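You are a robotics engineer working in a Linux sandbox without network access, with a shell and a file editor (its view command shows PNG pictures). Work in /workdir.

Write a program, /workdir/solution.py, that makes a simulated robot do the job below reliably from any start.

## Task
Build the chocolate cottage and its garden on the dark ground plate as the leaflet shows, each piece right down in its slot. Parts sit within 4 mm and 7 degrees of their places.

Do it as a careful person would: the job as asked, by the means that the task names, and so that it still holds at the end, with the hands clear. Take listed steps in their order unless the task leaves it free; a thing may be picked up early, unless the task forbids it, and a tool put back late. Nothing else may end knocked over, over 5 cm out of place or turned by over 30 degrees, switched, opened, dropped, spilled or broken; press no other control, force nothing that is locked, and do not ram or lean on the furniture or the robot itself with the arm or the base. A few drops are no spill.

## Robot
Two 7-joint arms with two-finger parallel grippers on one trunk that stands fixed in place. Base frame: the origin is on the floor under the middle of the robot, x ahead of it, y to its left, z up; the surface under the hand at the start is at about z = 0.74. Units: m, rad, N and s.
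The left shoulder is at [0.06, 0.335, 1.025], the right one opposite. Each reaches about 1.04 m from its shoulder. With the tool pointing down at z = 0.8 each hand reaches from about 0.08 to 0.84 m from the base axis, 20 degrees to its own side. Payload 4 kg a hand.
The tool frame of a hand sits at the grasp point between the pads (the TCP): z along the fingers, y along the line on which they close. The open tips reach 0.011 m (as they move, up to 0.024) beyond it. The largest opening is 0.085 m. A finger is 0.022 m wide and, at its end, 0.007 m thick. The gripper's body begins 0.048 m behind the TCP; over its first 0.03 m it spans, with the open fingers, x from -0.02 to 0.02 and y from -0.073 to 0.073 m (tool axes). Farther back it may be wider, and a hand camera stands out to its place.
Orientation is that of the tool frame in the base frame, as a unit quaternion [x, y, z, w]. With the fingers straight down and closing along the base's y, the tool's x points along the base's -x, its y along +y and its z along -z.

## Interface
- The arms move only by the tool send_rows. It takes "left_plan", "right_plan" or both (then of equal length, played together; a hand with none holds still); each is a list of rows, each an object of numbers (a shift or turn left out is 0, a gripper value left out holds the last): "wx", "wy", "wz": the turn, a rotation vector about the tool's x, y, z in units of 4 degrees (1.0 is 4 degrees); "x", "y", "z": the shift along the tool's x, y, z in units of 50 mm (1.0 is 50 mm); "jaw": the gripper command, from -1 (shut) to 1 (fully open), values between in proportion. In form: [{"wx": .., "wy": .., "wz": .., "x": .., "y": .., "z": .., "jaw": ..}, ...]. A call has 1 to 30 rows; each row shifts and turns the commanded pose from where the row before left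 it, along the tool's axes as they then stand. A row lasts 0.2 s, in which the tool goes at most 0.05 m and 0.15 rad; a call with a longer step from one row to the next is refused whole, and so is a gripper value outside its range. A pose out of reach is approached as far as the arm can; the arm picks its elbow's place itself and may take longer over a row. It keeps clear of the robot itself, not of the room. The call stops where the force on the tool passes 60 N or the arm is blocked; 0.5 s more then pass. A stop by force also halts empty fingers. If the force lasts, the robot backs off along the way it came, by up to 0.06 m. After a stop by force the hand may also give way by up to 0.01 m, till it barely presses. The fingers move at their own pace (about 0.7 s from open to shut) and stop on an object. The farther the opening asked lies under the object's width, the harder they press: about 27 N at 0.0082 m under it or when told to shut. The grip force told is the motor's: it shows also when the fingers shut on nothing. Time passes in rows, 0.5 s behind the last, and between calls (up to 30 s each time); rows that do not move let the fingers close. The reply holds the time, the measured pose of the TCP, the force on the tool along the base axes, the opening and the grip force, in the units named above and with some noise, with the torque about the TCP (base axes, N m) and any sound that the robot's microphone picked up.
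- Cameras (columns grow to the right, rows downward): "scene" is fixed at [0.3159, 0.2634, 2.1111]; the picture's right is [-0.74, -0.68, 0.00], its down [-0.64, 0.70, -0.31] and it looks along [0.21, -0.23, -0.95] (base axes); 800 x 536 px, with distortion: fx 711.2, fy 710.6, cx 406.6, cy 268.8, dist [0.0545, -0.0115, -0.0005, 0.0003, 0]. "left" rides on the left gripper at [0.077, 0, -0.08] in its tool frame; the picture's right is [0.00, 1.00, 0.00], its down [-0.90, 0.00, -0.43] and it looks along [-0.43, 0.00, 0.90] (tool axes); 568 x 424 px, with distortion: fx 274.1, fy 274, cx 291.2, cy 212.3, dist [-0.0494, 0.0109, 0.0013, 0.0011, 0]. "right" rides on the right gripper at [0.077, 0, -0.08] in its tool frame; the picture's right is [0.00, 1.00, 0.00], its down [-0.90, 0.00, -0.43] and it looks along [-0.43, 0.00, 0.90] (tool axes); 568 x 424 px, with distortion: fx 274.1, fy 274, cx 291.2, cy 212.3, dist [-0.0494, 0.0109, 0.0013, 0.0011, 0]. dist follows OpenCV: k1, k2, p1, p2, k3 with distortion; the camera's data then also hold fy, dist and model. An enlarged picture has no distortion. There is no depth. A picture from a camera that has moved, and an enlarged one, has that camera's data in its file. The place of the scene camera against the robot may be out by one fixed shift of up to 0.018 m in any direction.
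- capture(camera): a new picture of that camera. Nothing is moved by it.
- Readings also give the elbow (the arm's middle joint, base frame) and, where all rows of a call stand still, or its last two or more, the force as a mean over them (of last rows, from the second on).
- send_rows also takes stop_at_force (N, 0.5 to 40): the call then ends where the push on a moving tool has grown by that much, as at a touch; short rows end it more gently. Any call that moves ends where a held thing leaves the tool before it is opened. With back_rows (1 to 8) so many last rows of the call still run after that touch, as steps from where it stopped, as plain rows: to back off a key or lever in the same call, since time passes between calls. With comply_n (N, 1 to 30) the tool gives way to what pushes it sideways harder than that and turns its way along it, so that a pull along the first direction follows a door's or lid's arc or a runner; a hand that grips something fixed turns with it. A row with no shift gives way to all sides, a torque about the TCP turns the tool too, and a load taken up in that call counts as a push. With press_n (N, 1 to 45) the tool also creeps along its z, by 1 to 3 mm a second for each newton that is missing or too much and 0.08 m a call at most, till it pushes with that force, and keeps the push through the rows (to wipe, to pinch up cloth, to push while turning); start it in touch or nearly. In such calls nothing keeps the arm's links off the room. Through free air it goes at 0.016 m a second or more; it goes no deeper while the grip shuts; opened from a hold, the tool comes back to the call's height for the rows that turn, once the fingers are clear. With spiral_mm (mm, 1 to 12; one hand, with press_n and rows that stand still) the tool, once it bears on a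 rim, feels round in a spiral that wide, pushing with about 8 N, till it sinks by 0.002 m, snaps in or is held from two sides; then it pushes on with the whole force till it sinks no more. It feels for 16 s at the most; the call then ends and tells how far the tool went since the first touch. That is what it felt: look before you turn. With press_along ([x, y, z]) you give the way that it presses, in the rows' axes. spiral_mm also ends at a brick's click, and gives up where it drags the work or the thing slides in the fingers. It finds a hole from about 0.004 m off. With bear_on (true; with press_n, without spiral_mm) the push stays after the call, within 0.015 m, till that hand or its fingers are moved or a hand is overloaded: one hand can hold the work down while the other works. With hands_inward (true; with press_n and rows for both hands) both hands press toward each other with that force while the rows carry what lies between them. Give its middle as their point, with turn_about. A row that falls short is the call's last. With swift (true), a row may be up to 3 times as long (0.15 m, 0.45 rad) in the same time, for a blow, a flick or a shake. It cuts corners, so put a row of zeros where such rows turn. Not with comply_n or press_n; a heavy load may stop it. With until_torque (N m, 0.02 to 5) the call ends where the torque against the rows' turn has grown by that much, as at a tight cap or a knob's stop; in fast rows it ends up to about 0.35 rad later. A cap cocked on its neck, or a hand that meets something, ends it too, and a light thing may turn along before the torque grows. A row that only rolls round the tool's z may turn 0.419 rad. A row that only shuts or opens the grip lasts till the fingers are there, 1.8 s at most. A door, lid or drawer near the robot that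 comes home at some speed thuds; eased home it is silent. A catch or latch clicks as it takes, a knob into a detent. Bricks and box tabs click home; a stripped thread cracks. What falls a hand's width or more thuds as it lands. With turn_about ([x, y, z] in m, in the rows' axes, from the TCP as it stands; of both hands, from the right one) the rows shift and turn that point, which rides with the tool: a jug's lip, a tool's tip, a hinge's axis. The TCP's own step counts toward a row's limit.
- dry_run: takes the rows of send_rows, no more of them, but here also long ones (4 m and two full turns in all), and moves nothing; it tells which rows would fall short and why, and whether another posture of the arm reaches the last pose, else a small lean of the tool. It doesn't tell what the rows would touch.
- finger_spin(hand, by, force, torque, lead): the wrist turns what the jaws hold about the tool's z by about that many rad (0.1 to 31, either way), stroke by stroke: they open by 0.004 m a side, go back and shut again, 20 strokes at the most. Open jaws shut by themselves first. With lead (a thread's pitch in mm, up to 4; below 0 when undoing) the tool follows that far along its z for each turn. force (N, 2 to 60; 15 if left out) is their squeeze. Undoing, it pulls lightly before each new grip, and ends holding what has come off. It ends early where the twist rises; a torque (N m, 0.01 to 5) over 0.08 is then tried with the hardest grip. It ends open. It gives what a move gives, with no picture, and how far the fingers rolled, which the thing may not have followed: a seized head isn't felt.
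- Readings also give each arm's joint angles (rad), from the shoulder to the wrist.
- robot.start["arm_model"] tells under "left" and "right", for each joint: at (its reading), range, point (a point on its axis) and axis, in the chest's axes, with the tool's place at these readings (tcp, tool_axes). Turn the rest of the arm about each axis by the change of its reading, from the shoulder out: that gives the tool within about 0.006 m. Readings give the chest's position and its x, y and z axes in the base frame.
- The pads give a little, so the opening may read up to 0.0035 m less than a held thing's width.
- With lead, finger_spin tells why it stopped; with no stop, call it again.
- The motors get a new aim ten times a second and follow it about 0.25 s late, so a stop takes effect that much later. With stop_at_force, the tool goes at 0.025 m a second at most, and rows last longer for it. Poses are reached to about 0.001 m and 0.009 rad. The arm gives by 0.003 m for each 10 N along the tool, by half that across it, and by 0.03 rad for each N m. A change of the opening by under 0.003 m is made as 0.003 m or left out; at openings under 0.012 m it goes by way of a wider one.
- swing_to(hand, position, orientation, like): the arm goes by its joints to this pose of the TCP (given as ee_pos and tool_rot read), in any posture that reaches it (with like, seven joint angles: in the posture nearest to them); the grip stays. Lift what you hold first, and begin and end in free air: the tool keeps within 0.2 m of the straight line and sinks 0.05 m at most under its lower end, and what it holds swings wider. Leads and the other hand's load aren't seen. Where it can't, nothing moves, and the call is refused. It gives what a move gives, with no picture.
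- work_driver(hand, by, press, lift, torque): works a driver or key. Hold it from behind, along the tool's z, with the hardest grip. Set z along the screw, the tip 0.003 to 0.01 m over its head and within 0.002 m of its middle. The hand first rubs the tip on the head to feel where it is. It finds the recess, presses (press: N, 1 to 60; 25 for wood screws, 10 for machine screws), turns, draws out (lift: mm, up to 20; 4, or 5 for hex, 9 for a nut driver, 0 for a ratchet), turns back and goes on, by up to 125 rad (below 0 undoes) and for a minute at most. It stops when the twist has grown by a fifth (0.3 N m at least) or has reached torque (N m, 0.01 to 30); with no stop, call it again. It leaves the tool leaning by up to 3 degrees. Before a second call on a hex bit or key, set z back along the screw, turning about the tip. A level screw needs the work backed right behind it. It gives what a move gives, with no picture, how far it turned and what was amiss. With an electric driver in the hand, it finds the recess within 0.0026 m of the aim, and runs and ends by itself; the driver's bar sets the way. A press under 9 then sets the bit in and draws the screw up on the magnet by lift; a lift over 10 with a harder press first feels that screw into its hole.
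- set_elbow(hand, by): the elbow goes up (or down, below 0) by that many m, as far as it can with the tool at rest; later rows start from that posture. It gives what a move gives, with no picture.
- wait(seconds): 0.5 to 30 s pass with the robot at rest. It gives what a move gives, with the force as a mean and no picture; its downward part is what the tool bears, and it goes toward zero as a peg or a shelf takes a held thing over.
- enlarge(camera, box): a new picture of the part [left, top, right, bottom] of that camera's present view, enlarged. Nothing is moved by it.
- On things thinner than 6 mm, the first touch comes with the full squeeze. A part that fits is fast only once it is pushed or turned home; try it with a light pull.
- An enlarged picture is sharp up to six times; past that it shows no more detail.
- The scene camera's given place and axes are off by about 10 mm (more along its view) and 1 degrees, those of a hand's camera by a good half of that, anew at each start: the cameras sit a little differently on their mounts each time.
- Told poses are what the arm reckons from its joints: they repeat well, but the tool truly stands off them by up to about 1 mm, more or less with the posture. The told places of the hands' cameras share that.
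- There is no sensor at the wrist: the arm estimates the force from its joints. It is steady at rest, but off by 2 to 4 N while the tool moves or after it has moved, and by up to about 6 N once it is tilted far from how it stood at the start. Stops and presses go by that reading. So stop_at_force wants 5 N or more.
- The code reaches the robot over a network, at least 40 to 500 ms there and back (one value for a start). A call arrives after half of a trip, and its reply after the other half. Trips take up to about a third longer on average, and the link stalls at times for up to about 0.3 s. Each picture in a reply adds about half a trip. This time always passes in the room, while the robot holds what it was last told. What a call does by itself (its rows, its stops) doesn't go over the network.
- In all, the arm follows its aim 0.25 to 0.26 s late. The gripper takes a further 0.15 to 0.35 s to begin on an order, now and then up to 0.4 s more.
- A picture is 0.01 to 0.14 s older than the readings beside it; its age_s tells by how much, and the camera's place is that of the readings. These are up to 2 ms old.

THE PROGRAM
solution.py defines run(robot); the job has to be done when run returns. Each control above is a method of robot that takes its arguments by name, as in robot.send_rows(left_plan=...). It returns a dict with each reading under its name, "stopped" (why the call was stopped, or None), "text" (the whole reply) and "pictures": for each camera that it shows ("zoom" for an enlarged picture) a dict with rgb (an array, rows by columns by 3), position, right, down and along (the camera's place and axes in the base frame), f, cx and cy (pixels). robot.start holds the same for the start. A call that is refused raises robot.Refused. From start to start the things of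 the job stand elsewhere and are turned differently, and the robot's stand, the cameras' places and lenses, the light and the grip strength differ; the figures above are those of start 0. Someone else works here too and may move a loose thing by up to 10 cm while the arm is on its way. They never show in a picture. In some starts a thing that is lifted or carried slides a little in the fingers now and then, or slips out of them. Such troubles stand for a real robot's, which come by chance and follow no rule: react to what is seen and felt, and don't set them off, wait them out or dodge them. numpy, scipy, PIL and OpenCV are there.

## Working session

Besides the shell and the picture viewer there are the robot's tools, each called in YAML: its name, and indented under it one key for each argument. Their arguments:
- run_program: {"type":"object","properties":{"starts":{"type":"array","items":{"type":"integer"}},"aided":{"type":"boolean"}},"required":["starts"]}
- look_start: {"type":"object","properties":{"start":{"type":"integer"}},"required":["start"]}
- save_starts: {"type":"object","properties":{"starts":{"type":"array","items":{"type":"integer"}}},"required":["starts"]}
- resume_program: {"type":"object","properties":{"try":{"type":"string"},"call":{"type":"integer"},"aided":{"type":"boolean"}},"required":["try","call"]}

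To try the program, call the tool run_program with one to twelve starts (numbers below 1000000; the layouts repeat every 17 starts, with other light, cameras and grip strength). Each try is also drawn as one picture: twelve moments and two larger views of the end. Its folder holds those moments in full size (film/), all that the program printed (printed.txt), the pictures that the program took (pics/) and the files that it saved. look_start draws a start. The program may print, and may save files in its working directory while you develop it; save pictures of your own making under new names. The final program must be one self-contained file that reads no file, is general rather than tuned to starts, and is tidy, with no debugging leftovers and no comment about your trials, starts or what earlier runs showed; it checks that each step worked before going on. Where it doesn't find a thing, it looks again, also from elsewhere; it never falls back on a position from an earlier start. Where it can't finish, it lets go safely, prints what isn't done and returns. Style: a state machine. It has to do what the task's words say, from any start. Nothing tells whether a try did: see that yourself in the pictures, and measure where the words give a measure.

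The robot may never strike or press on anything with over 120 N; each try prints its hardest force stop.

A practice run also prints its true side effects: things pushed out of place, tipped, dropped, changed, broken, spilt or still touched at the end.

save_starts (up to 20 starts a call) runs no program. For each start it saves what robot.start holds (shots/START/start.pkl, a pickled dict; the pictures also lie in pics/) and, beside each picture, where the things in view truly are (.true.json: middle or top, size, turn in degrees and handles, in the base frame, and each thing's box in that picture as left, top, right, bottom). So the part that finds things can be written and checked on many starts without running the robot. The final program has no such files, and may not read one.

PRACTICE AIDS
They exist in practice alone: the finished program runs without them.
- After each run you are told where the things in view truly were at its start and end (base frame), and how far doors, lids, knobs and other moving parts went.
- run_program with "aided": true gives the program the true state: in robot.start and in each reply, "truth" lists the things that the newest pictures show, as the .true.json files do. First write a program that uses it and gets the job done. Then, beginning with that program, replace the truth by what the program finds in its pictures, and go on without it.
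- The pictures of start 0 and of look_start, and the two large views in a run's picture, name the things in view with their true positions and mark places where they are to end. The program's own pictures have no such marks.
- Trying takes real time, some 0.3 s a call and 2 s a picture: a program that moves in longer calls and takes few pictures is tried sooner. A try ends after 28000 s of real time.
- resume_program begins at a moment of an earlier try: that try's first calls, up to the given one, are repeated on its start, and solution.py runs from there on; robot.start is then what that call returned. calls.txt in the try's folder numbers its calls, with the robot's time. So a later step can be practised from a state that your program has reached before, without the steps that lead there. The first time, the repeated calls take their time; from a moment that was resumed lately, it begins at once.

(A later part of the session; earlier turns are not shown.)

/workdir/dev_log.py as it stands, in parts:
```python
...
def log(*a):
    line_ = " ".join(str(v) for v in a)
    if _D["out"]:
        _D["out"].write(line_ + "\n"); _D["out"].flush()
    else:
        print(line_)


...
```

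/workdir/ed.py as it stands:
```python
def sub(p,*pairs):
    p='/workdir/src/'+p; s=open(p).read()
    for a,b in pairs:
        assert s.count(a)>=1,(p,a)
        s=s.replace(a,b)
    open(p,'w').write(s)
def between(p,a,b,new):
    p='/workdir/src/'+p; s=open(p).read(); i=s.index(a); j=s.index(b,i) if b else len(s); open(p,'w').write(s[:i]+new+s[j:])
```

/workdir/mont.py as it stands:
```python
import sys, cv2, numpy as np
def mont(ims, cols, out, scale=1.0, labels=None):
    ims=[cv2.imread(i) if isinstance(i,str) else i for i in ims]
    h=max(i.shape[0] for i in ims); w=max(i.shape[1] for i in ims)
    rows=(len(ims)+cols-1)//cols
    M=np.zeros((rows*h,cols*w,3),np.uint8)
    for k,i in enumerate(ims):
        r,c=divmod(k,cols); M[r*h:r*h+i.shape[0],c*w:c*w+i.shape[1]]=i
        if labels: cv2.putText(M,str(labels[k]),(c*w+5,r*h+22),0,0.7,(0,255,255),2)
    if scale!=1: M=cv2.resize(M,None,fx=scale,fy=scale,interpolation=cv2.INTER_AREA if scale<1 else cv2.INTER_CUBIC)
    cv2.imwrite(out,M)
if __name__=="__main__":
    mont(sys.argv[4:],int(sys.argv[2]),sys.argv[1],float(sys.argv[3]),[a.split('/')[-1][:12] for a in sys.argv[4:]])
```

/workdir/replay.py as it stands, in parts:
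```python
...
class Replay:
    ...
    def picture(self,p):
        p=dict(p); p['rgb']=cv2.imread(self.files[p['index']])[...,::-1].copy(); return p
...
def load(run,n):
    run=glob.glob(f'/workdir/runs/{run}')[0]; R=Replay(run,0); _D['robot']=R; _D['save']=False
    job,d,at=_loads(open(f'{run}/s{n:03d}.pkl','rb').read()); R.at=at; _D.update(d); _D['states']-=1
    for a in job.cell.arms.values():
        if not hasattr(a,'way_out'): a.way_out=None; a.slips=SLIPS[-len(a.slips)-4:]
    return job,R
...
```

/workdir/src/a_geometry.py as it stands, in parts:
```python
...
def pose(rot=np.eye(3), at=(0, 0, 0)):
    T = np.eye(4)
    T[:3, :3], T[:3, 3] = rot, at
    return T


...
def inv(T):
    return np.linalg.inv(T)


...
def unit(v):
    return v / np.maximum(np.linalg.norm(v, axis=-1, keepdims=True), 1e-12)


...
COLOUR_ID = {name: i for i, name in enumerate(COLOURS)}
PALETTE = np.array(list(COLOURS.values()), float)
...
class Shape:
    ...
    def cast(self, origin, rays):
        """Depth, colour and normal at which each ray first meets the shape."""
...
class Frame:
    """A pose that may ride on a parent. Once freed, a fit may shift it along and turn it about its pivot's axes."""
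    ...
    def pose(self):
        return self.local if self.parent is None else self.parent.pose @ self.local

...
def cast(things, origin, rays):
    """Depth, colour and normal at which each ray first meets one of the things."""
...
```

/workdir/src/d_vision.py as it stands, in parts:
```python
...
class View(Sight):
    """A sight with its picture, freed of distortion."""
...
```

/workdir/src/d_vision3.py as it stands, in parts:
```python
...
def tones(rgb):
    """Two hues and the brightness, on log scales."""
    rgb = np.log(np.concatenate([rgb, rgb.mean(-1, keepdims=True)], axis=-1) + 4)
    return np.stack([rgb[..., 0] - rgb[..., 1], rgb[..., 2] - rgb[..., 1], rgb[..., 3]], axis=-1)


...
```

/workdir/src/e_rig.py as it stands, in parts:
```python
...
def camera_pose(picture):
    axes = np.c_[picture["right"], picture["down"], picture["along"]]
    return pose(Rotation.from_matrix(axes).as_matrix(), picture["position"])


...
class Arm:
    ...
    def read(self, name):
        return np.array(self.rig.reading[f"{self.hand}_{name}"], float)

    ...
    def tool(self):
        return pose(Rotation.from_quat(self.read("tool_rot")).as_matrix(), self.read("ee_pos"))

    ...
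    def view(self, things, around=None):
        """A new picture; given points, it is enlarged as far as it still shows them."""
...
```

View /workdir/v/m.png

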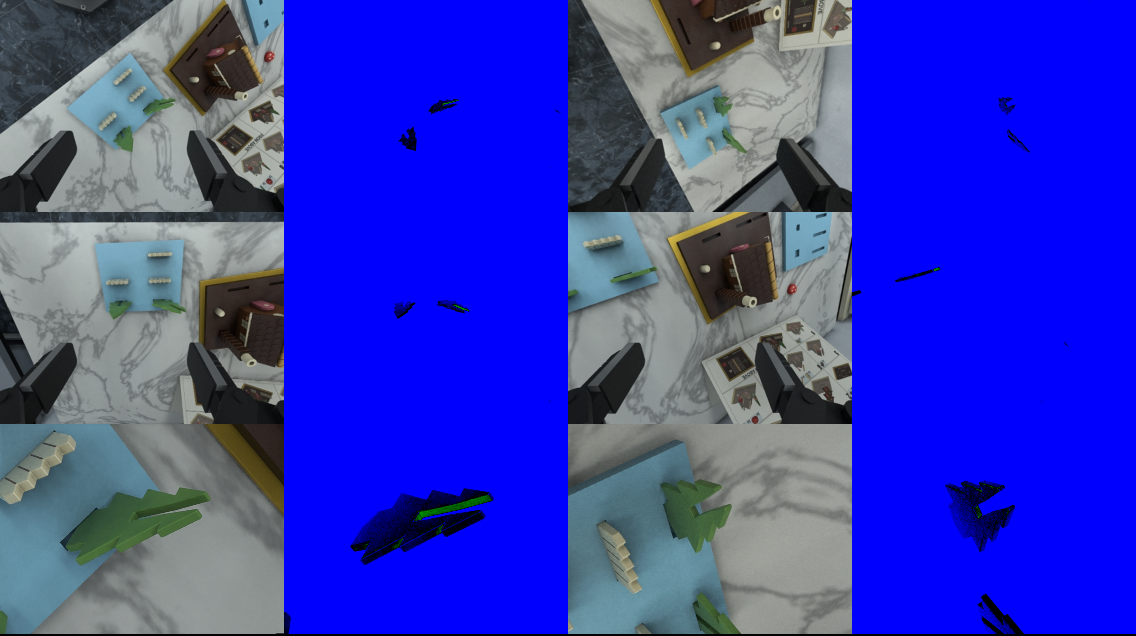

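```bash
cd /workdir; cat > /tmp/t17.py <<'E'
import sys; sys.argv=['x']
exec(open('/workdir/replay.py').read().split("if __name__")[0])
import re
S={}
for run in ('016_start0','016_start2','016_start3','016_start5','016_start6','016_start7','016_start8','016_start9'):
    states=[int(m[1]) for m in (re.match(r'== (\d+) (LOCATE|CHECK)',l) for l in open(f'/workdir/runs/{run}/log.txt')) if m]
    for n in states:
        job,R=load(run,n); cell=job.cell
        for c,r in R.replies[R.at:R.at+8]:
            if isinstance(r,str): continue
            if c in('capture','enlarge'):
                p=R.picture(list(r['pictures'].values())[0]); T=camera_pose(p)
                arm=min(cell.arms.values(),key=lambda a:np.linalg.norm((a.tool@a.nominal)[:3,3]-T[:3,3]))
                v=View(p,Frame(T@inv(arm.nominal)),arm.mount,cell.things+[x for a in cell.arms.values() for x in a.body])
                size=v.size//4; rgb=cv2.resize(v.rgb[:4*size[1],:4*size[0]],size,interpolation=cv2.INTER_AREA)
                rays=v.rays(np.indices(size[::-1])[::-1].reshape(2,-1).T*4+1.5); eye=v.pose[:3,3]
                dep,ex,nrm=cast(v.things,eye,rays); hit=eye+rays*((0.74-eye[2])/np.minimum(rays[:,2],-0.01))[:,None]
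                ex[(ex==0)&((hit[:,0]<0.52)|(hit[:,0]>0.87)|(abs(hit[:,1])>0.5))]=-1; ex=ex.reshape(size[::-1])
                t=tones(rgb); out={}
                for k in np.unique(ex[ex>=0]):
                    m=cv2.erode((ex==k).astype(np.uint8),np.ones((3,3),np.uint8))>0
                    if m.sum()>8: out[k]=t[m][::max(1,m.sum()//300)]
                S.setdefault((run,arm.hand),[]).append(out); break
            elif 'left_ee_pos' in r: cell.rig.reading=r
pickle.dump(S,open('/tmp/tones.pkl','wb'))
E
OMP_NUM_THREADS=1 python3 /tmp/t17.py; cat > /tmp/t18.py <<'E'
import pickle,numpy as np
np.set_printoptions(precision=2,suppress=True,linewidth=200)
S=pickle.load(open('/tmp/tones.pkl','rb')); N="table milk dark slot gold blue cream pink green red wafer black pad robot".split()
allp={}
for key,views in S.items():
    row={}
    for o in views:
        if 0 not in o or len(o[0])<60: continue
        w=np.median(o[0],0)
        for k,t in o.items(): row.setdefault(k,[]).append(t-w); allp.setdefault(k,[]).append(t-w)
    print(key[0][-1],key[1][0],np.median([np.median(o[0],0) for o in views if 0 in o],0),*[f'{N[k]}{np.median(np.vstack(row[k]),0)}' for k in (1,2,5,6,8) if k in row])
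for k in sorted(allp):
    t=np.vstack(allp[k]); print(N[k],len(t),'med',np.median(t,0),'p5',np.percentile(t,5,0),'p95',np.percentile(t,95,0))
E
python3 /tmp/t18.py
```

```text
0 l [-0.01 -0.06  4.9 ] milk[ 0.37 -0.29 -0.84] dark[ 0.17 -0.04 -1.12] blue[-0.3   0.14 -0.1 ] cream[ 0.04 -0.12  0.17] green[-0.32 -0.47 -0.58]
0 r [-0.02 -0.02  4.79] milk[ 0.36 -0.29 -0.88] dark[ 0.17 -0.04 -1.14] blue[-0.29  0.13 -0.05] cream[ 0.04 -0.14 -0.25] green[-0.34 -0.51 -0.73]
2 l [-0.03 -0.02  5.01] milk[ 0.36 -0.28 -0.85] dark[ 0.16 -0.04 -1.08] blue[-0.29  0.13 -0.12] cream[ 0.03 -0.13 -0.09]
2 r [-0.03 -0.03  4.97] milk[ 0.34 -0.25 -1.18] dark[ 0.2  -0.05 -1.07] blue[-0.29  0.14  0.04]
3 l [-0.03 -0.03  5.08] milk[ 0.36 -0.29 -0.9 ] dark[ 0.15 -0.03 -1.1 ] blue[-0.28  0.13 -0.1 ] cream[ 0.04 -0.15 -0.22] green[-0.32 -0.52 -0.89]
3 r [-0.04 -0.03  5.04] milk[ 0.37 -0.3  -0.9 ] dark[ 0.17 -0.04 -1.1 ] blue[-0.28  0.13  0.  ] cream[ 0.04 -0.13  0.02]
5 l [-0.08  0.01  5.09] milk[ 0.35 -0.26 -0.82] dark[ 0.14 -0.03 -1.01] blue[-0.29  0.13 -0.07] cream[ 0.04 -0.13  0.04] green[-0.32 -0.59 -0.65]
5 r [-0.03 -0.02  5.02] milk[ 0.42 -0.33 -1.43] dark[ 0.16 -0.04 -1.07] blue[-0.29  0.13  0.  ] cream[ 0.04 -0.14 -0.15] green[-0.33 -0.62 -0.9 ]
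6 l [-0.03 -0.01  5.01] milk[ 0.35 -0.26 -0.78] dark[ 0.16 -0.03 -1.08] blue[-0.3   0.13 -0.1 ] cream[ 0.04 -0.13  0.13] green[-0.29 -0.45 -0.5 ]
6 r [-0.02  0.04  4.94] milk[ 0.37 -0.29 -0.91] dark[ 0.18 -0.03 -1.1 ] blue[-0.29  0.13 -0.02] cream[ 0.04 -0.13 -0.03] green[-0.31 -0.55 -0.63]
7 l [-0.05  0.    4.97] milk[ 0.37 -0.3  -0.93] dark[ 0.15 -0.03 -1.08] blue[-0.3   0.14 -0.1 ] cream[ 0.05 -0.14 -0.13]
7 r [-0.02 -0.02  4.84] milk[ 0.37 -0.26 -1.09] dark[ 0.18 -0.04 -1.07] blue[-0.32  0.14  0.05]
8 l [-0.02 -0.04  4.95] milk[ 0.37 -0.29 -0.92] dark[ 0.14 -0.03 -1.05] blue[-0.29  0.14 -0.08] cream[ 0.04 -0.14 -0.21] green[-0.31 -0.39 -0.83]
8 r [-0.04 -0.01  4.88] milk[ 0.37 -0.26 -0.95] dark[ 0.19 -0.05 -1.05] blue[-0.29  0.14 -0.05] cream[ 0.04 -0.14 -0.  ] green[-0.33 -0.43 -0.75]
9 l [-0.03  0.03  5.11] milk[ 0.36 -0.27 -0.9 ] dark[ 0.15 -0.03 -1.05] blue[-0.29  0.13 -0.08] cream[ 0.04 -0.12  0.14] green[-0.3  -0.46 -0.63]
9 r [-0.04  0.01  5.07] milk[ 0.36 -0.27 -0.84] dark[ 0.18 -0.04 -1.12] blue[-0.28  0.13 -0.  ] cream[ 0.04 -0.13  0.05] green[-0.34 -0.53 -0.65]
table 67122 med [0. 0. 0.] p5 [-0.01 -0.01 -0.28] p95 [0.01 0.01 0.16]
milk 22101 med [ 0.36 -0.28 -0.88] p5 [ 0.1  -0.52 -1.9 ] p95 [ 0.53 -0.   -0.41]
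dark 50063 med [ 0.16 -0.04 -1.09] p5 [ 0.06 -0.1  -1.65] p95 [ 0.25  0.01 -0.56]
slot 8871 med [ 0.09 -0.01 -1.71] p5 [ 0.01 -0.17 -3.02] p95 [ 0.39  0.03 -0.88]
gold 42142 med [ 0.19 -0.92 -0.37] p5 [ 0.16 -0.97 -0.76] p95 [ 0.21 -0.83  0.19]
blue 48602 med [-0.29  0.13 -0.06] p5 [-0.32  0.12 -0.66] p95 [-0.26  0.15  0.12]
cream 8206 med [ 0.04 -0.13 -0.09] p5 [-0.06 -0.18 -0.72] p95 [ 0.08 -0.07  0.2 ]
pink 1698 med [ 0.49  0.14 -0.55] p5 [ 0.15  0.11 -1.  ] p95 [ 0.59  0.2  -0.15]
green 1495 med [-0.33 -0.55 -0.75] p5 [-0.37 -0.78 -1.56] p95 [-0.27 -0.23 -0.48]
red 14307 med [ 0.98 -0.04 -0.59] p5 [ 0.1  -0.14 -1.21] p95 [1.26 0.   0.05]
wafer 6980 med [ 0.22 -0.5  -0.27] p5 [ 0.2  -0.53 -0.75] p95 [ 0.24 -0.42 -0.11]
black 60465 med [-0.02  0.02 -1.34] p5 [-0.1  -0.01 -1.67] p95 [ 0.03  0.07 -0.15]
```

```bash
cd /workdir; python3 - <<'E'
from ed import *
between('a_geometry.py','COLOURS = {','COLOUR_ID =','''COLOURS = {
    "table": (170, 170, 170), "milk": (94, 64, 47), "dark": (62, 52, 50), "slot": (22, 17, 16),
    "gold": (163, 134, 51), "blue": (124, 167, 191), "cream": (177, 170, 149), "pink": (135, 81, 94),
    "green": (72, 102, 61), "red": (170, 55, 53), "wafer": (170, 136, 81), "black": (26, 27, 27),
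    "robot": (170, 172, 175)}
''')
between('d_vision3.py','STRANGE =','class Evidence','''STRANGE = 17        # the unlikeness above which a pixel is taken to show something else altogether


''')
between('d_vision2.py','SHADES =','def draw','''SHADES = [COLOUR_ID[name] for name in ("dark", "milk", "black", "slot")]


def tones(rgb):
    """Two hues and the brightness, on log scales."""
    rgb = np.log(np.concatenate([rgb, rgb.mean(-1, keepdims=True)], axis=-1) + 4)
    return np.stack([rgb[..., 0] - rgb[..., 1], rgb[..., 2] - rgb[..., 1], rgb[..., 3]], axis=-1)


def unlikeness(seen, colour):
    """How unlike a colour of the palette these tones are; shade and paleness count for little."""
    known = tones(PALETTE[colour])
    off, strength, way = seen - known, np.hypot(*known[:2]), unit(known[:2] + 1e-6)
    grain = 0.015 + 0.01 * np.exp(np.log(PALETTE[0, 0]) - seen[..., 2])
    along, across = grain + 0.22 * strength, grain + 0.06 * strength
    light = off[..., 2] / np.where(off[..., 2] < 0, 0.5, 0.28)
    return ((off[..., :2] @ way / along) ** 2 + (off[..., :2] @ (way[::-1] * (1, -1)) / across) ** 2 + light ** 2
            + 2 * np.log(along * across / 0.025 ** 2))


@lru_cache(maxsize=4)
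def colour_classes(view):
    """For each pixel the nearest colour of the palette, judged against the bright grey of the table."""
    seen = tones(cv2.GaussianBlur(view.rgb, (0, 0), 0.9))
    bright = seen[seen[..., 2] > np.percentile(seen[..., 2], 97) - 0.5]
    grey = bright[np.argsort(np.hypot(*bright[:, :2].T))[:len(bright) // 2]]
    seen += tones(PALETTE[0]) - np.median(grey, axis=0)
    colours = np.array([colour for name, colour in COLOUR_ID.items() if name not in ("robot", "slot")])
    return colours[np.argmin([unlikeness(seen, colour) for colour in colours], axis=0)]


''')
E
OMP_NUM_THREADS=1 python3 /tmp/t16.py 016_start8 106 60
```

```text
22 11 lower tree half [ 0.65 -0.3   0.83]
2.1621787548065186
0.134 lower tree half [ 648.8 -278.9  785.4] yaw -88.5 tilt 28.0
0.126 lower tree half [ 649.3 -282.3  782.7] yaw 88.1 tilt 154.3
0.115 lower tree half [ 648.8 -278.8  782.7] yaw 91.7 tilt 126.5
0.111 lower tree half [ 646.4 -282.7  792.4] yaw 82.7 tilt 157.8
0.090 lower tree half [ 648.2 -284.4  782.9] yaw 85.4 tilt 5.6
0.077 lower tree half [ 649.6 -279.6  781.1] yaw 81.9 tilt 155.1
```

View /workdir/v/m.png

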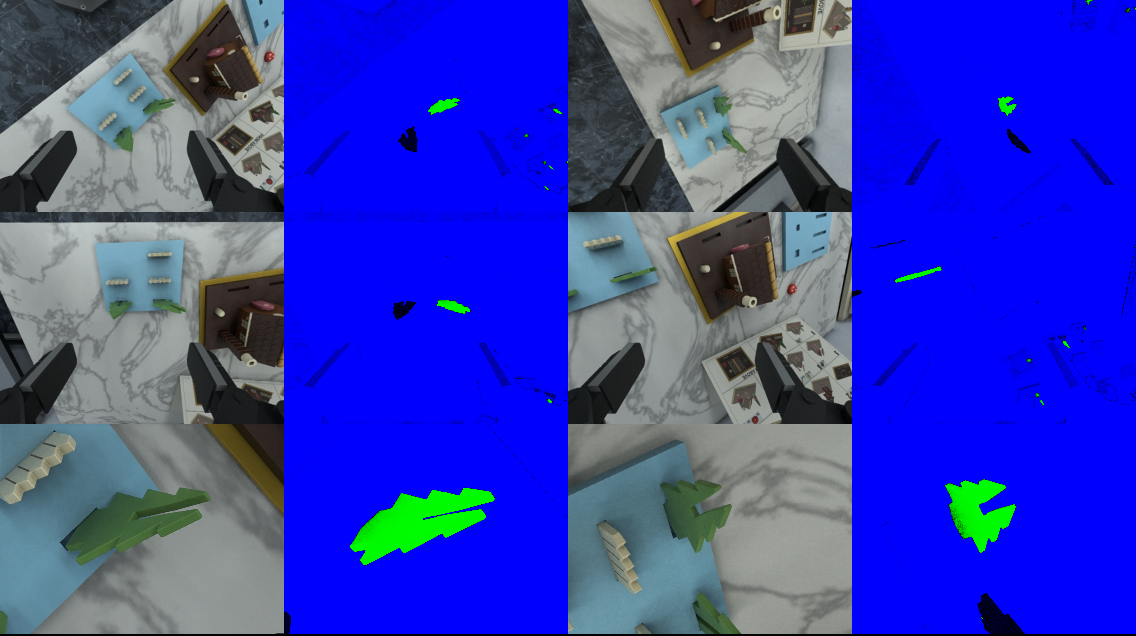

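```bash
cd /workdir; ls; wc -l src/*.py
```

```text
build.py
cal0.pkl
crop.py
dev_cal.py
dev_core.py
dev_drop.py
dev_drop2.py
dev_find.py
dev_ident.py
dev_log.py
dev_m1.py
dev_m2.py
dev_m3.py
dev_m4.py
dev_pad.py
dev_plan.py
dev_plan2.py
dev_rect.py
ed.py
exp1.py
exp2.py
exp3.py
exp_head.py
lg.py
lib0.py
mont.py
old
pics
rect.py
replay.py
runs
shots
sm.py
solution.py
src
start0
truth.py
v
vw.py
   300 src/a_geometry.py
   227 src/b_parts.py
    95 src/c_arm.py
   212 src/d_vision.py
   105 src/d_vision2.py
    89 src/d_vision3.py
   195 src/e_rig.py
   226 src/f_plan.py
    63 src/g_route.py
   318 src/h_cell.py
   356 src/i_job.py
  2186 total
```

```bash
cd /workdir; cat src/a_geometry.py src/b_parts.py
```

```text
from dataclasses import dataclass
from enum import Enum, auto
from functools import cached_property, lru_cache
from itertools import product

import cv2
import numpy as np
from scipy.ndimage import gaussian_filter1d
from scipy.spatial import ConvexHull
from scipy.spatial.distance import cdist
from scipy.spatial.transform import Rotation

MM = 0.001
DEG = np.pi / 180
X, Y, Z = np.eye(3)
HANDS = ("left", "right")
OTHER = {"left": "right", "right": "left"}
SIDE = {"left": 1.0, "right": -1.0}


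# ---------------------------------------------------------------- poses

def pose(rot=np.eye(3), at=(0, 0, 0)):
    T = np.eye(4)
    T[:3, :3], T[:3, 3] = rot, at
    return T


def spin(vector):
    return cv2.Rodrigues(np.asarray(vector, float))[0]


def turn(axis, degrees):
    return pose(spin(axis * degrees * DEG))


def shift(at):
    return pose(at=at)


def twist(v):
    """The pose of a shift v[:3] and a rotation vector v[3:]."""
    return pose(spin(v[3:]), v[:3])


def untwist(T):
    return np.r_[T[:3, 3], Rotation.from_matrix(T[:3, :3]).as_rotvec()]


def inv(T):
    return np.linalg.inv(T)


def apply(T, points):
    """Many points by one pose, or one point by many poses."""
    return (points @ T[:3, :3].T if T.ndim == 2 else T[:, :3, :3] @ points) + T[..., :3, 3]


def unit(v):
    return v / np.maximum(np.linalg.norm(v, axis=-1, keepdims=True), 1e-12)


def aimed(z, near_x):
    """Axes with z along the first direction and x as near as can be to the second."""
    z = unit(z)
    y = unit(np.cross(z, near_x))
    return np.c_[np.cross(y, z), y, z]


def gap(A, B):
    """Distance and angle between two poses."""
    v = untwist(inv(A) @ B)
    return np.linalg.norm(v[:3]), np.linalg.norm(v[3:])


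def blend(A, B, share):
    v = untwist(inv(A) @ B)
    return A @ twist(v * share)


def line(A, B, pace=0.04, turning=0.1):
    """Poses on the straight way from A to B, without A."""
    distance, angle = gap(A, B)
    count = int(max(distance / pace, angle / turning)) + 1
    return [blend(A, B, (k + 1) / count) for k in range(count)]


def raised(T, height):
    return shift(Z * height) @ T


# ---------------------------------------------------------------- solids

COLOURS = {
    "table": (170, 170, 170), "milk": (94, 64, 47), "dark": (62, 52, 50), "slot": (22, 17, 16),
    "gold": (163, 134, 51), "blue": (124, 167, 191), "cream": (177, 170, 149), "pink": (135, 81, 94),
    "green": (72, 102, 61), "red": (170, 55, 53), "wafer": (170, 136, 81), "black": (26, 27, 27),
    "robot": (170, 172, 175)}
COLOUR_ID = {name: i for i, name in enumerate(COLOURS)}
PALETTE = np.array(list(COLOURS.values()), float)


class Solid:
    """A convex solid of one colour. Only an exact one lends its edges to fits; paint takes no room."""

    def __init__(self, points_mm, colour, exact=True, paint=False):
        self.points = np.array(points_mm, float) * MM
        self.colour, self.exact, self.paint = COLOUR_ID[colour], exact, paint
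        self.low, self.high = self.points.min(0), self.points.max(0)
        hull = ConvexHull(self.points)
        same = np.abs(hull.equations[:, None] - hull.equations[None]).max(2) < 1e-6
        first, face = np.unique(same.argmax(1), return_inverse=True)
        self.planes = hull.equations[first]
        self.triangles, self.normals = self.points[hull.simplices], hull.equations[:, :3]
        edges = []
        for i, (corners, beside) in enumerate(zip(hull.simplices, hull.neighbors)):
            for k, j in enumerate(beside):
                if j > i and face[i] != face[j]:
                    a, b = self.points[np.delete(corners, k)]
                    edges.append([a, b, self.planes[face[i], :3], self.planes[face[j], :3]])
        self.edges = np.array(edges)

    def skin(self, step):
        """Points spread over the surface."""
        out = []
        for a, b, c in self.triangles:
            n = int(np.ceil(max(np.linalg.norm([b - a, c - a, c - b], axis=1)) / step))
            i, j = np.nonzero(np.add.outer(np.arange(n + 1), np.arange(n + 1)) <= n)
            out.append(a + np.outer(i / n, b - a) + np.outer(j / n, c - a))
        out = np.vstack(out)
        keep = np.unique(np.round(out / (0.8 * step)), axis=0, return_index=True)[1]
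        return np.vstack([self.points, out[keep]])


def box(x, y, z, colour, **kind):
    return Solid(list(product(x, y, z)), colour, **kind)


def plank(outline, half, colour, **kind):
    """An outline in x and z, reaching from -half to half in y."""
    return Solid([(x, y, z) for x, z in outline for y in (-half, half)], colour, **kind)


def lathe(profile, colour, sides=24, **kind):
    """A profile of (radius, z), turned about z."""
    angles = np.arange(sides) * 2 * np.pi / sides
    return Solid([(r * np.cos(a), r * np.sin(a), z) for r, z in profile for a in angles], colour, **kind)


def both(outline):
    return [outline, [(-x, z) for x, z in outline]]


def whole(half_outline):
    return half_outline + [(-x, z) for x, z in half_outline]


class Shape:
    """A union of convex solids."""

    def __init__(self, solids):
        self.solids = solids
        self.bulk = [s for s in solids if not s.paint]
        self.corners = np.vstack([s.points for s in solids])
        self.low, self.high = self.corners.min(0), self.corners.max(0)
        self.middle = (self.low + self.high) / 2
        self.frame = np.array(list(product(*zip(self.low, self.high))))
        self.radius = np.linalg.norm(self.corners - self.middle, axis=1).max()
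        self.edges = np.vstack([s.edges for s in solids if s.exact] or [np.zeros((0, 4, 3))])

    @cached_property
    def skin(self):
        return np.vstack([s.skin(np.clip(np.linalg.norm(s.high - s.low) / 9, 4 * MM, 14 * MM)) for s in self.bulk])

    @cached_property
    def speckle(self):
        """Points strewn evenly over the outer surface, with their normals and colours."""
        rng, triangles = np.random.default_rng(0), np.vstack([s.triangles for s in self.solids])
        normals = np.vstack([s.normals for s in self.solids])
        colours = np.concatenate([[s.colour] * len(s.triangles) for s in self.solids])
        areas = np.linalg.norm(np.cross(triangles[:, 1] - triangles[:, 0], triangles[:, 2] - triangles[:, 0]), axis=1)
        chosen = rng.choice(len(areas), 1200, p=areas / areas.sum())
        points = np.einsum("kc,kcx->kx", rng.dirichlet(np.ones(3), len(chosen)), triangles[chosen])
        over = points + 0.01 * MM * normals[chosen]
        outer = np.all([(over @ s.planes[:, :3].T + s.planes[:, 3]).max(1) > 0 for s in self.solids], axis=0)
        return points[outer], normals[chosen][outer], colours[chosen][outer]

    def distance(self, points, limit):
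        """For each point, a lower bound of its distance from the shape (below 0 inside), up to the limit."""
        out = np.full(len(points), limit)
        for s in self.bulk:
            near = np.nonzero(((points > s.low - limit) & (points < s.high + limit)).all(1))[0]
            out[near] = np.minimum(out[near], (points[near] @ s.planes[:, :3].T + s.planes[:, 3]).max(1))
        return out

    def cast(self, origin, rays):
        """Depth, colour and normal at which each ray first meets the shape."""
        depth = np.full(len(rays), np.inf)
        colour, normal = np.zeros(len(rays), int), np.zeros((len(rays), 3))
        to_middle = self.middle - origin
        near = np.nonzero(to_middle @ to_middle - (rays @ to_middle) ** 2 < self.radius ** 2)[0]
        for s in self.solids if len(near) else ():
            rate = rays[near] @ s.planes[:, :3].T
            rate[np.abs(rate) < 1e-12] = 1e-12
            t = -(s.planes[:, :3] @ origin + s.planes[:, 3]) / rate
            entries = np.where(rate < 0, t, -np.inf)
            enter, leave = entries.max(1), np.where(rate > 0, t, np.inf).min(1)
            hit = (enter < leave) & (enter > 0) & (enter < depth[near])
            depth[near[hit]], colour[near[hit]] = enter[hit], s.colour
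            normal[near[hit]] = s.planes[entries[hit].argmax(1), :3]
        return depth, colour, normal


class Frame:
    """A pose that may ride on a parent. Once freed, a fit may shift it along and turn it about its pivot's axes."""

    def __init__(self, local, parent=None):
        self.base, self.parent = local, parent
        self.change, self.pivot, self.spread = np.zeros(6), np.eye(4), None

    @property
    def local(self):
        return self.base @ self.pivot @ twist(self.change) @ inv(self.pivot) if self.change.any() else self.base

    @property
    def pose(self):
        return self.local if self.parent is None else self.parent.pose @ self.local

    @property
    def chain(self):
        return [self] if self.parent is None else self.parent.chain + [self]

    def put(self, T, parent=None):
        self.base, self.parent, self.change = (T if parent is None else inv(parent.pose) @ T), parent, np.zeros(6)

    def free(self, spread, pivot=np.eye(4)):
        self.base, self.change, self.pivot = twist(untwist(self.local)), np.zeros(6), pivot
        return self.allow(spread)

    def allow(self, spread):
        """How far it may be from where it was freed, in mm and degrees."""
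        self.spread = np.maximum(spread, 0.001) * np.repeat([MM, DEG], 3)
        return self


class Thing(Frame):
    """A shape at a pose."""

    def __init__(self, shape, local, parent=None, kind=None):
        super().__init__(local, parent)
        self.shape, self.kind = shape, kind

    @property
    def middle(self):
        return apply(self.pose, self.shape.middle)

    @property
    def corners(self):
        return apply(self.pose, self.shape.corners)

    def loosen(self, spread):
        """Frees it along and about the base's axes through its middle."""
        return self.free(spread, inv(self.pose) @ shift(self.middle))


def cast(things, origin, rays):
    """Depth, colour and normal at which each ray first meets one of the things."""
    depth, colour, normal = np.full(len(rays), np.inf), np.zeros(len(rays), int), np.zeros((len(rays), 3))
    for thing in things:
        T = thing.pose
        rot = T[:3, :3]
        d, c, n = thing.shape.cast((origin - T[:3, 3]) @ rot, rays @ rot)
        nearer = d < depth
        depth[nearer], colour[nearer], normal[nearer] = d[nearer], c[nearer], n[nearer] @ rot.T
    return depth, colour, normal


def distances(cloud, things, limit):
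    """For each point its distance from the things, up to the limit."""
    room, (x, y, z) = np.full(len(cloud), limit), np.ascontiguousarray(cloud.T)
    for thing in things:
        T = thing.pose
        frame = apply(T, thing.shape.frame)
        low, high = frame.min(0) - limit, frame.max(0) + limit
        near = np.nonzero((z < high[2]) & (z > low[2]) & (y < high[1]) & (y > low[1]) & (x < high[0]) & (x > low[0]))[0]
        if len(near):
            room[near] = np.minimum(room[near], thing.shape.distance(apply(inv(T), cloud[near]), limit))
    return room


def swept(points, poses):
    """The points at each of the poses."""
    poses = np.reshape(poses, (-1, 4, 4))
    return points @ poses[:, :3, :3].transpose(0, 2, 1) + poses[:, None, :3, 3]


def clearance(points, poses, things, limit):
    """For each pose of the points, their least distance from the things, up to the limit."""
    cloud = swept(points, poses)
    return distances(cloud.reshape(-1, 3), things, limit).reshape(cloud.shape[:2]).min(1)


# ---------------------------------------------------------------- the kit (mm; z up from each part's foot)

def standing(x, y, z, degrees=0):
    return shift(np.array([x, y, z]) * MM) @ turn(Z, degrees)


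def paint(outline, half, colour="cream"):
    return plank(outline, half + 0.2, colour, paint=True)


def rectangle(x0, x1, z0, z1):
    return [(x0, z0), (x1, z0), (x1, z1), (x0, z1)]


def arc(radius, z, angles):
    return [(radius * np.cos(a * DEG), z + radius * np.sin(a * DEG)) for a in angles]


def foot(half_width, half, top, colour, left=None):
    """The bevelled lower end of a part, which goes into a slot."""
    left = -half_width if left is None else left
    return Solid(list(product((left, half_width), (-half, half), (BEVEL[1], top)))
                 + list(product((left + BEVEL[0], half_width - BEVEL[0]), (BEVEL[0] - half, half - BEVEL[0]), (0,))),
                 colour)


def planks(outlines, half, colour):
    return [plank(outline, half, colour) for outline in outlines]


def gable_shape():
    eaves = both([(38, 54.3), (44.7, 48.7), (53.7, 59.4), (49.6, 62.9), (45.6, 58.1)])
    return Shape([foot(38, 4, 20, "milk"), plank(whole([(38, 20), (38, 64.4), (0, 96.3)]), 4, "milk")]
                 + planks([[(x, z) for x, z in e[:2] + e[4:]] + [(e[0][0], 64.4)] for e in eaves], 4, "milk")
                 + planks([e[1:] for e in eaves], 4, "milk") + [paint(arc(8, 71.3, range(0, 360, 15)), 4)])


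def wall_shape():
    panes = [p for x in (9.8, 19.3) for z in (27, 37.7) for p in both(rectangle(x, x + 8.2, z, z + 9.3))]
    return Shape([foot(30, 4, 20, "milk"), plank(rectangle(-41, 41, 9.6, 63), 4, "milk")] + [paint(p, 4) for p in panes])


def door_shape():
    return Shape([foot(13, 3, 20, "pink"), plank([(-13, 20), (13, 20)] + arc(13, 39, range(0, 181, 15)), 3, "pink"),
                  paint(whole([(0, 33), (5, 39), (0, 45)]), 3)])


def chimney_shape():
    courses = [box((-10.2, 10.2), (-10.2, 10.2), (z, z + 1.3), "milk", paint=True) for z in range(21, 96, 12)]
    body = box((-9.75, 9.75), (-9.75, 9.75), (0, 100.7), "dark")
    return Shape([body, lathe([(4, 99), (4, 108.5), (2.8, 111)], "dark")] + courses)


def tree_shape(slit, top):
    """A tree half with a slit from below or from above."""
    tiers = [[(27.2, 18), (14.5, 44)], [(22, 44), (9.7, 68)]]
    if slit == "below":
        solids = [foot(14, 3, 18, "green", left=3.4), foot(-3.4, 3, 18, "green", left=-14)]
        outlines = both(tiers[0] + [(3.4, 44), (3.4, 18)]) + [whole(tiers[1]), whole([(15.7, 68), (0, top)])]
    else:
        solids = [foot(14, 3, 18, "green")]
        outlines = ([whole(tiers[0])] + both(tiers[1] + [(3.4, 68), (3.4, 44)])
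                    + both([(15.7, 68), (6.6, top), (4.9, top), (3.4, 68)]))
    return Shape(solids + planks(outlines, 3, "green"))


def fence_shape():
    pickets = [[(x - 4.6, 20), (x + 4.6, 20), (x + 4.6, 30.5), (x, 37), (x - 4.6, 30.5)] for x in 9.2 * np.arange(-2, 3)]
    joints = [paint(rectangle(x - 0.5, x + 0.5, 10, 30), 3, "milk") for x in 9.2 * np.arange(-1.5, 2)]
    return Shape([foot(23, 3, 20, "cream")] + planks(pickets, 3, "cream") + joints)


def roof_shape():
    """It lies on its ribs; x points to the iced edge."""
    ribs = [Solid([(x + dx, side * y, z) for dx in (-2.7, 2.7) for side in (1, -1) for y, z in ((40.5, 10), (37, 0))],
                  "dark", exact=False) for x in (-13, 8)]
    return Shape([box((-28.7, 26), (-57.5, 57.5), (10, 17), "dark"), box((26, 29), (-58, 58), (10, 17.5), "cream")] + ribs)


def plate_shape():
    slots = [box((x - w / 2 - 0.25, x + w / 2 + 0.25), (y - d / 2 - 0.25, y + d / 2 + 0.25),
                 (PLATE_TOP - 1, PLATE_TOP + 0.02), "slot", paint=True) for x, y, w, d in PLATE_SLOTS]
    return Shape([box((-132, 132), (-102, 102), (0, 5), "gold", exact=False),
                  box((-120, 120), (-90, 90), (5, PLATE_TOP - 3), "dark", exact=False),
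                  box((-120, 120), (-90, 90), (PLATE_TOP - 3, PLATE_TOP), "dark")] + slots)


@dataclass(eq=False)
class Kind:
    """A kind of thing. A pinch is (axis, width, span along x or y, span along z) of two faces that jaws can take."""
    name: str
    shape: Shape
    pinches: tuple = ()
    turns: int = 2                  # it looks the same after 1 / turns of a turn about z
    squeezes: tuple = (9,)          # how many mm under its width the jaws are sent; a soft thing is felt for in steps
    rests: tuple = (0, 90)          # turns about x in which it can stand or lie, the usual one first
    alike_upside_down: bool = False

    @property
    def soft(self):
        return len(self.squeezes) > 1

    @cached_property
    def symmetries(self):
        flips = [np.eye(4)] + [turn(X, 180)] * self.alike_upside_down
        return np.array([turn(Z, k * 360 / self.turns) @ flip for k in range(self.turns) for flip in flips])

    def nearest(self, T, like):
        """Of the poses that look the same as T, the one turned least from the other pose."""
        alike = T @ self.symmetries
        return alike[np.einsum("kij,ij->k", alike[:, :3, :3], like[:3, :3]).argmax()]


BEVEL = (0.7, 3.0)
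PLATE_TOP, SLOT_FLOOR, RACK_FLOOR = 17, 8, 4
PLATE_SLOTS = [(5, 68, 76, 8), (5, -24, 76, 8), (-29, 22, 8, 60), (39, 22, 8, 60), (5, -34.5, 26, 6), (77, 40, 20, 20),
               (94, -28, 14, 14), (-86, 25, 28, 6), (-86, 25, 6, 28), (-90, -74, 46, 6), (-40, -74, 46, 6), (50, -74, 46, 6)]
ROUND = 24

PLATE = Kind("ground plate", plate_shape(), turns=1, rests=(0,))
HOUSE_RACK = Kind("house rack", Shape([box((-120, 120), (-100, 100), (0, 12), "blue")]), turns=1, rests=(0,))
GARDEN_RACK = Kind("garden rack", Shape([box((-90, 90), (-75, 75), (0, 12), "blue")]), turns=1, rests=(0,))
GABLE = Kind("gable", gable_shape(), ((Y, 8, (-38, 38), (0, 96)), (X, 76, (-4, 4), (3, 48))))
WALL = Kind("side wall", wall_shape(), ((Y, 8, (-41, 41), (0, 63)), (Z, 63, (-29, 29), (-3, 3))))
DOOR = Kind("door", door_shape(), ((Y, 6, (-13, 13), (0, 52)), (X, 26, (-3, 3), (3, 39))))
CHIMNEY = Kind("chimney", chimney_shape(), ((Y, 19.5, (-9, 9), (3, 99)),), turns=4)
ROOF = Kind("roof", roof_shape(), ((X, 57.4, (-57, 57), (10, 17)),), turns=1, rests=(0, 180))
FENCE = Kind("fence", fence_shape(), ((Y, 6, (-23, 23), (0, 37)), (X, 46, (-3, 3), (3, 30))))
LOWER_TREE = Kind("lower tree half", tree_shape("above", 87), ((Y, 6, (-27, 27), (0, 87)), (X, 28, (-3, 3), (3, 17))))
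UPPER_TREE = Kind("upper tree half", tree_shape("below", 101), ((Y, 6, (-27, 27), (0, 101)), (X, 28, (-3, 3), (3, 17))))
STALK = Kind("toadstool stalk", Shape([lathe([(6, 0), (6.7, 3), (6.7, 30), (5.4, 33)], "cream")]),
             ((Y, 13.5, (0, 0), (3, 30)),), ROUND, (5,))
POT = Kind("chimney top", Shape([lathe([(9, 0), (8, 15)], "cream"), lathe([(9, 15), (9, 18.2)], "cream"),
                                 lathe([(4.5, 18), (4.5, 18.22)], "slot", paint=True)]),
           ((Y, 17.4, (0, 0), (0, 18)),), ROUND, (-0.2, 0.2, 0.6, 1, 1.4, 1.8), (0, 90, 180))
HAT = Kind("toadstool hat", Shape([lathe([(18, 0), (18.4, 7), (16, 13), (10, 17.5), (3, 19.2)], "red")]),
           ((Y, 36.5, (0, 0), (0, 7.5)),), ROUND, (0.4, 0.8, 1.2, 1.6, 2), (0, 180))
WAFER = Kind("wafer roll", Shape([lathe([(5.5, -55), (5.5, 55)], "wafer")]),
             ((X, 11, (0, 0), (-55, 55)),), 2, (0.8, 1.2), (90,), alike_upside_down=True)

RACKS = {HOUSE_RACK: [(GABLE, -55, 25), (GABLE, -55, 75), (WALL, -55, -75), (WALL, -55, -25),
                      (CHIMNEY, 65, 60), (STALK, 65, -10), (DOOR, 65, -75)],
         GARDEN_RACK: [(LOWER_TREE, -40, 50), (UPPER_TREE, 50, 50), (FENCE, -40, -50), (FENCE, -40, 0), (FENCE, 50, 0)]}
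LOOSE = [ROOF, ROOF, WAFER, HAT, POT]


@dataclass(eq=False)
class Step:
    """A piece's seat on the plate. Heights are in mm over that seat."""
    name: str
    kind: Kind
    seat: np.ndarray
    narrows: tuple = (PLATE_TOP - SLOT_FLOOR,)      # heights at which it enters a gap
    let_go: float = 0                               # height at which it is let go
    leeway: float = 1                               # how much wider than a slot that gap is


def leaflet_steps():
    def slot(index, degrees=0):
        return standing(*PLATE_SLOTS[index][:2], SLOT_FLOOR, degrees)

    house = standing(5, 22, SLOT_FLOOR)
    eave = standing(45.3, 0, 58.35) @ turn(Y, 40) @ standing(-28.7, 0, -10)
    return [Step("back gable", GABLE, slot(0)), Step("front gable", GABLE, slot(1)),
            Step("right wall", WALL, slot(3, 90), (62, 9)), Step("left wall", WALL, slot(2, 90), (62, 9)),
            Step("chimney", CHIMNEY, slot(5)), Step("door", DOOR, slot(4)),
            Step("right roof", ROOF, house @ eave, (14,), 0.6, 2),
            Step("left roof", ROOF, house @ turn(Z, 180) @ eave, (14,), 0.6, 2),
            Step("chimney top", POT, slot(5) @ standing(0, 0, 100.7), (11,), 0, 2),
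            Step("wafer roll", WAFER, house @ standing(0, 0, 101.8) @ turn(X, 90), (10,), 4, 2),
            Step("toadstool stalk", STALK, slot(6)), Step("lower tree half", LOWER_TREE, slot(7)),
            Step("toadstool hat", HAT, slot(6) @ standing(0, 0, 28.4), (5,), 0, 2),
            Step("upper tree half", UPPER_TREE, slot(8, 90), (87, 44, 9)),
            Step("middle fence", FENCE, slot(10)), Step("left fence", FENCE, slot(9)), Step("right fence", FENCE, slot(11))]


# ---------------------------------------------------------------- the hand (mm, in the tool frame)

FULL_OPENING = 85.3 * MM
WRIST_BACK = 0.3094


def tip_reach(opening):
    """How far the fingertips stand beyond the TCP at this opening."""
    return np.sqrt(0.0575 ** 2 - (opening / 2 - 0.0057) ** 2) - 0.033


def rod(a, b, radius, half, side):
    """A link of a finger between two (y, z) joints."""
    ring = [(radius * np.cos(t), radius * np.sin(t)) for t in np.arange(8) * np.pi / 4]
    return Solid([(x, side * (y + dy), z + dz) for x in (-half, half) for y, z in (a, b) for dy, dz in ring],
                 "black", exact=False)


@lru_cache(maxsize=None)
def hand_shape(opening_mm, margin=4):
    """The hand at this opening; all but the fingers is grown by the margin."""
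    w, tip, m = opening_mm / 2, tip_reach(opening_mm * MM) / MM, margin
    driver = (1 - opening_mm * MM / FULL_OPENING) * 0.8
    knuckle = (30.6 + 34 * np.cos(driver), -86 + 34 * np.sin(driver))
    pad = whole([(11, tip - 37.5), (11, tip - 2.5), (8.5, tip)])
    fingers, links = [], []
    for side in (1, -1):
        fingers += [Solid([(x, side * y, z) for x, z in pad for y in (w, w + 7)], "black", exact=False),
                    box((-8, 8), (side * (w + 7), side * (w + 13.5)), (tip - 44, tip - 5.5), "black", exact=False)]
        links += [rod((w + 7.5, tip - 45), (w + 26, tip - 51), 7.5, 14, side),
                  rod((w + 26, tip - 51), knuckle, 8 + m / 2, 14 + m / 2, side),
                  rod((w + 7.5, tip - 45), (13.2, -77.5), 7, 19.5, side)]
    palm = [(x, s * y, z) for x in (-20, 20) for s in (1, -1) for y, z in ((20, -48 + m / 2), (43, -80), (43, -100))]
    camera = [(x, y, z) for y in (-15 - 2 * m, 15 + 2 * m)
              for x, z in ((62 - m, -93 + m), (87, -82 + 2 * m), (101 + 2 * m, -105), (79, -118 - m), (35, -127), (35, -112))]
    return Shape(fingers + [Solid(camera, "black", exact=False), Solid(palm, "black", exact=False)] + links + [
        box((-55 - m, -30), (-17 - m, 17 + m), (-122, -83 + m), "black", exact=False),
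        lathe([(39 + m, -99 + m), (39 + m, -150)], "black", 12, exact=False),
        lathe([(39 + m, -150), (48 + m, -260)], "robot", 12, exact=False),
        box((30, 78 + m), (-47 - m, 47 + m), (-175, -141 + m), "robot", exact=False)])


def hand_at(opening):
    return hand_shape(round(min(opening, FULL_OPENING) / MM))


@lru_cache(maxsize=None)
def limb_shape(length_mm):
    return Shape([lathe([(30, -50), (55, -20), (55, length_mm + 20), (30, length_mm + 50)], "robot", 8, exact=False)])
```

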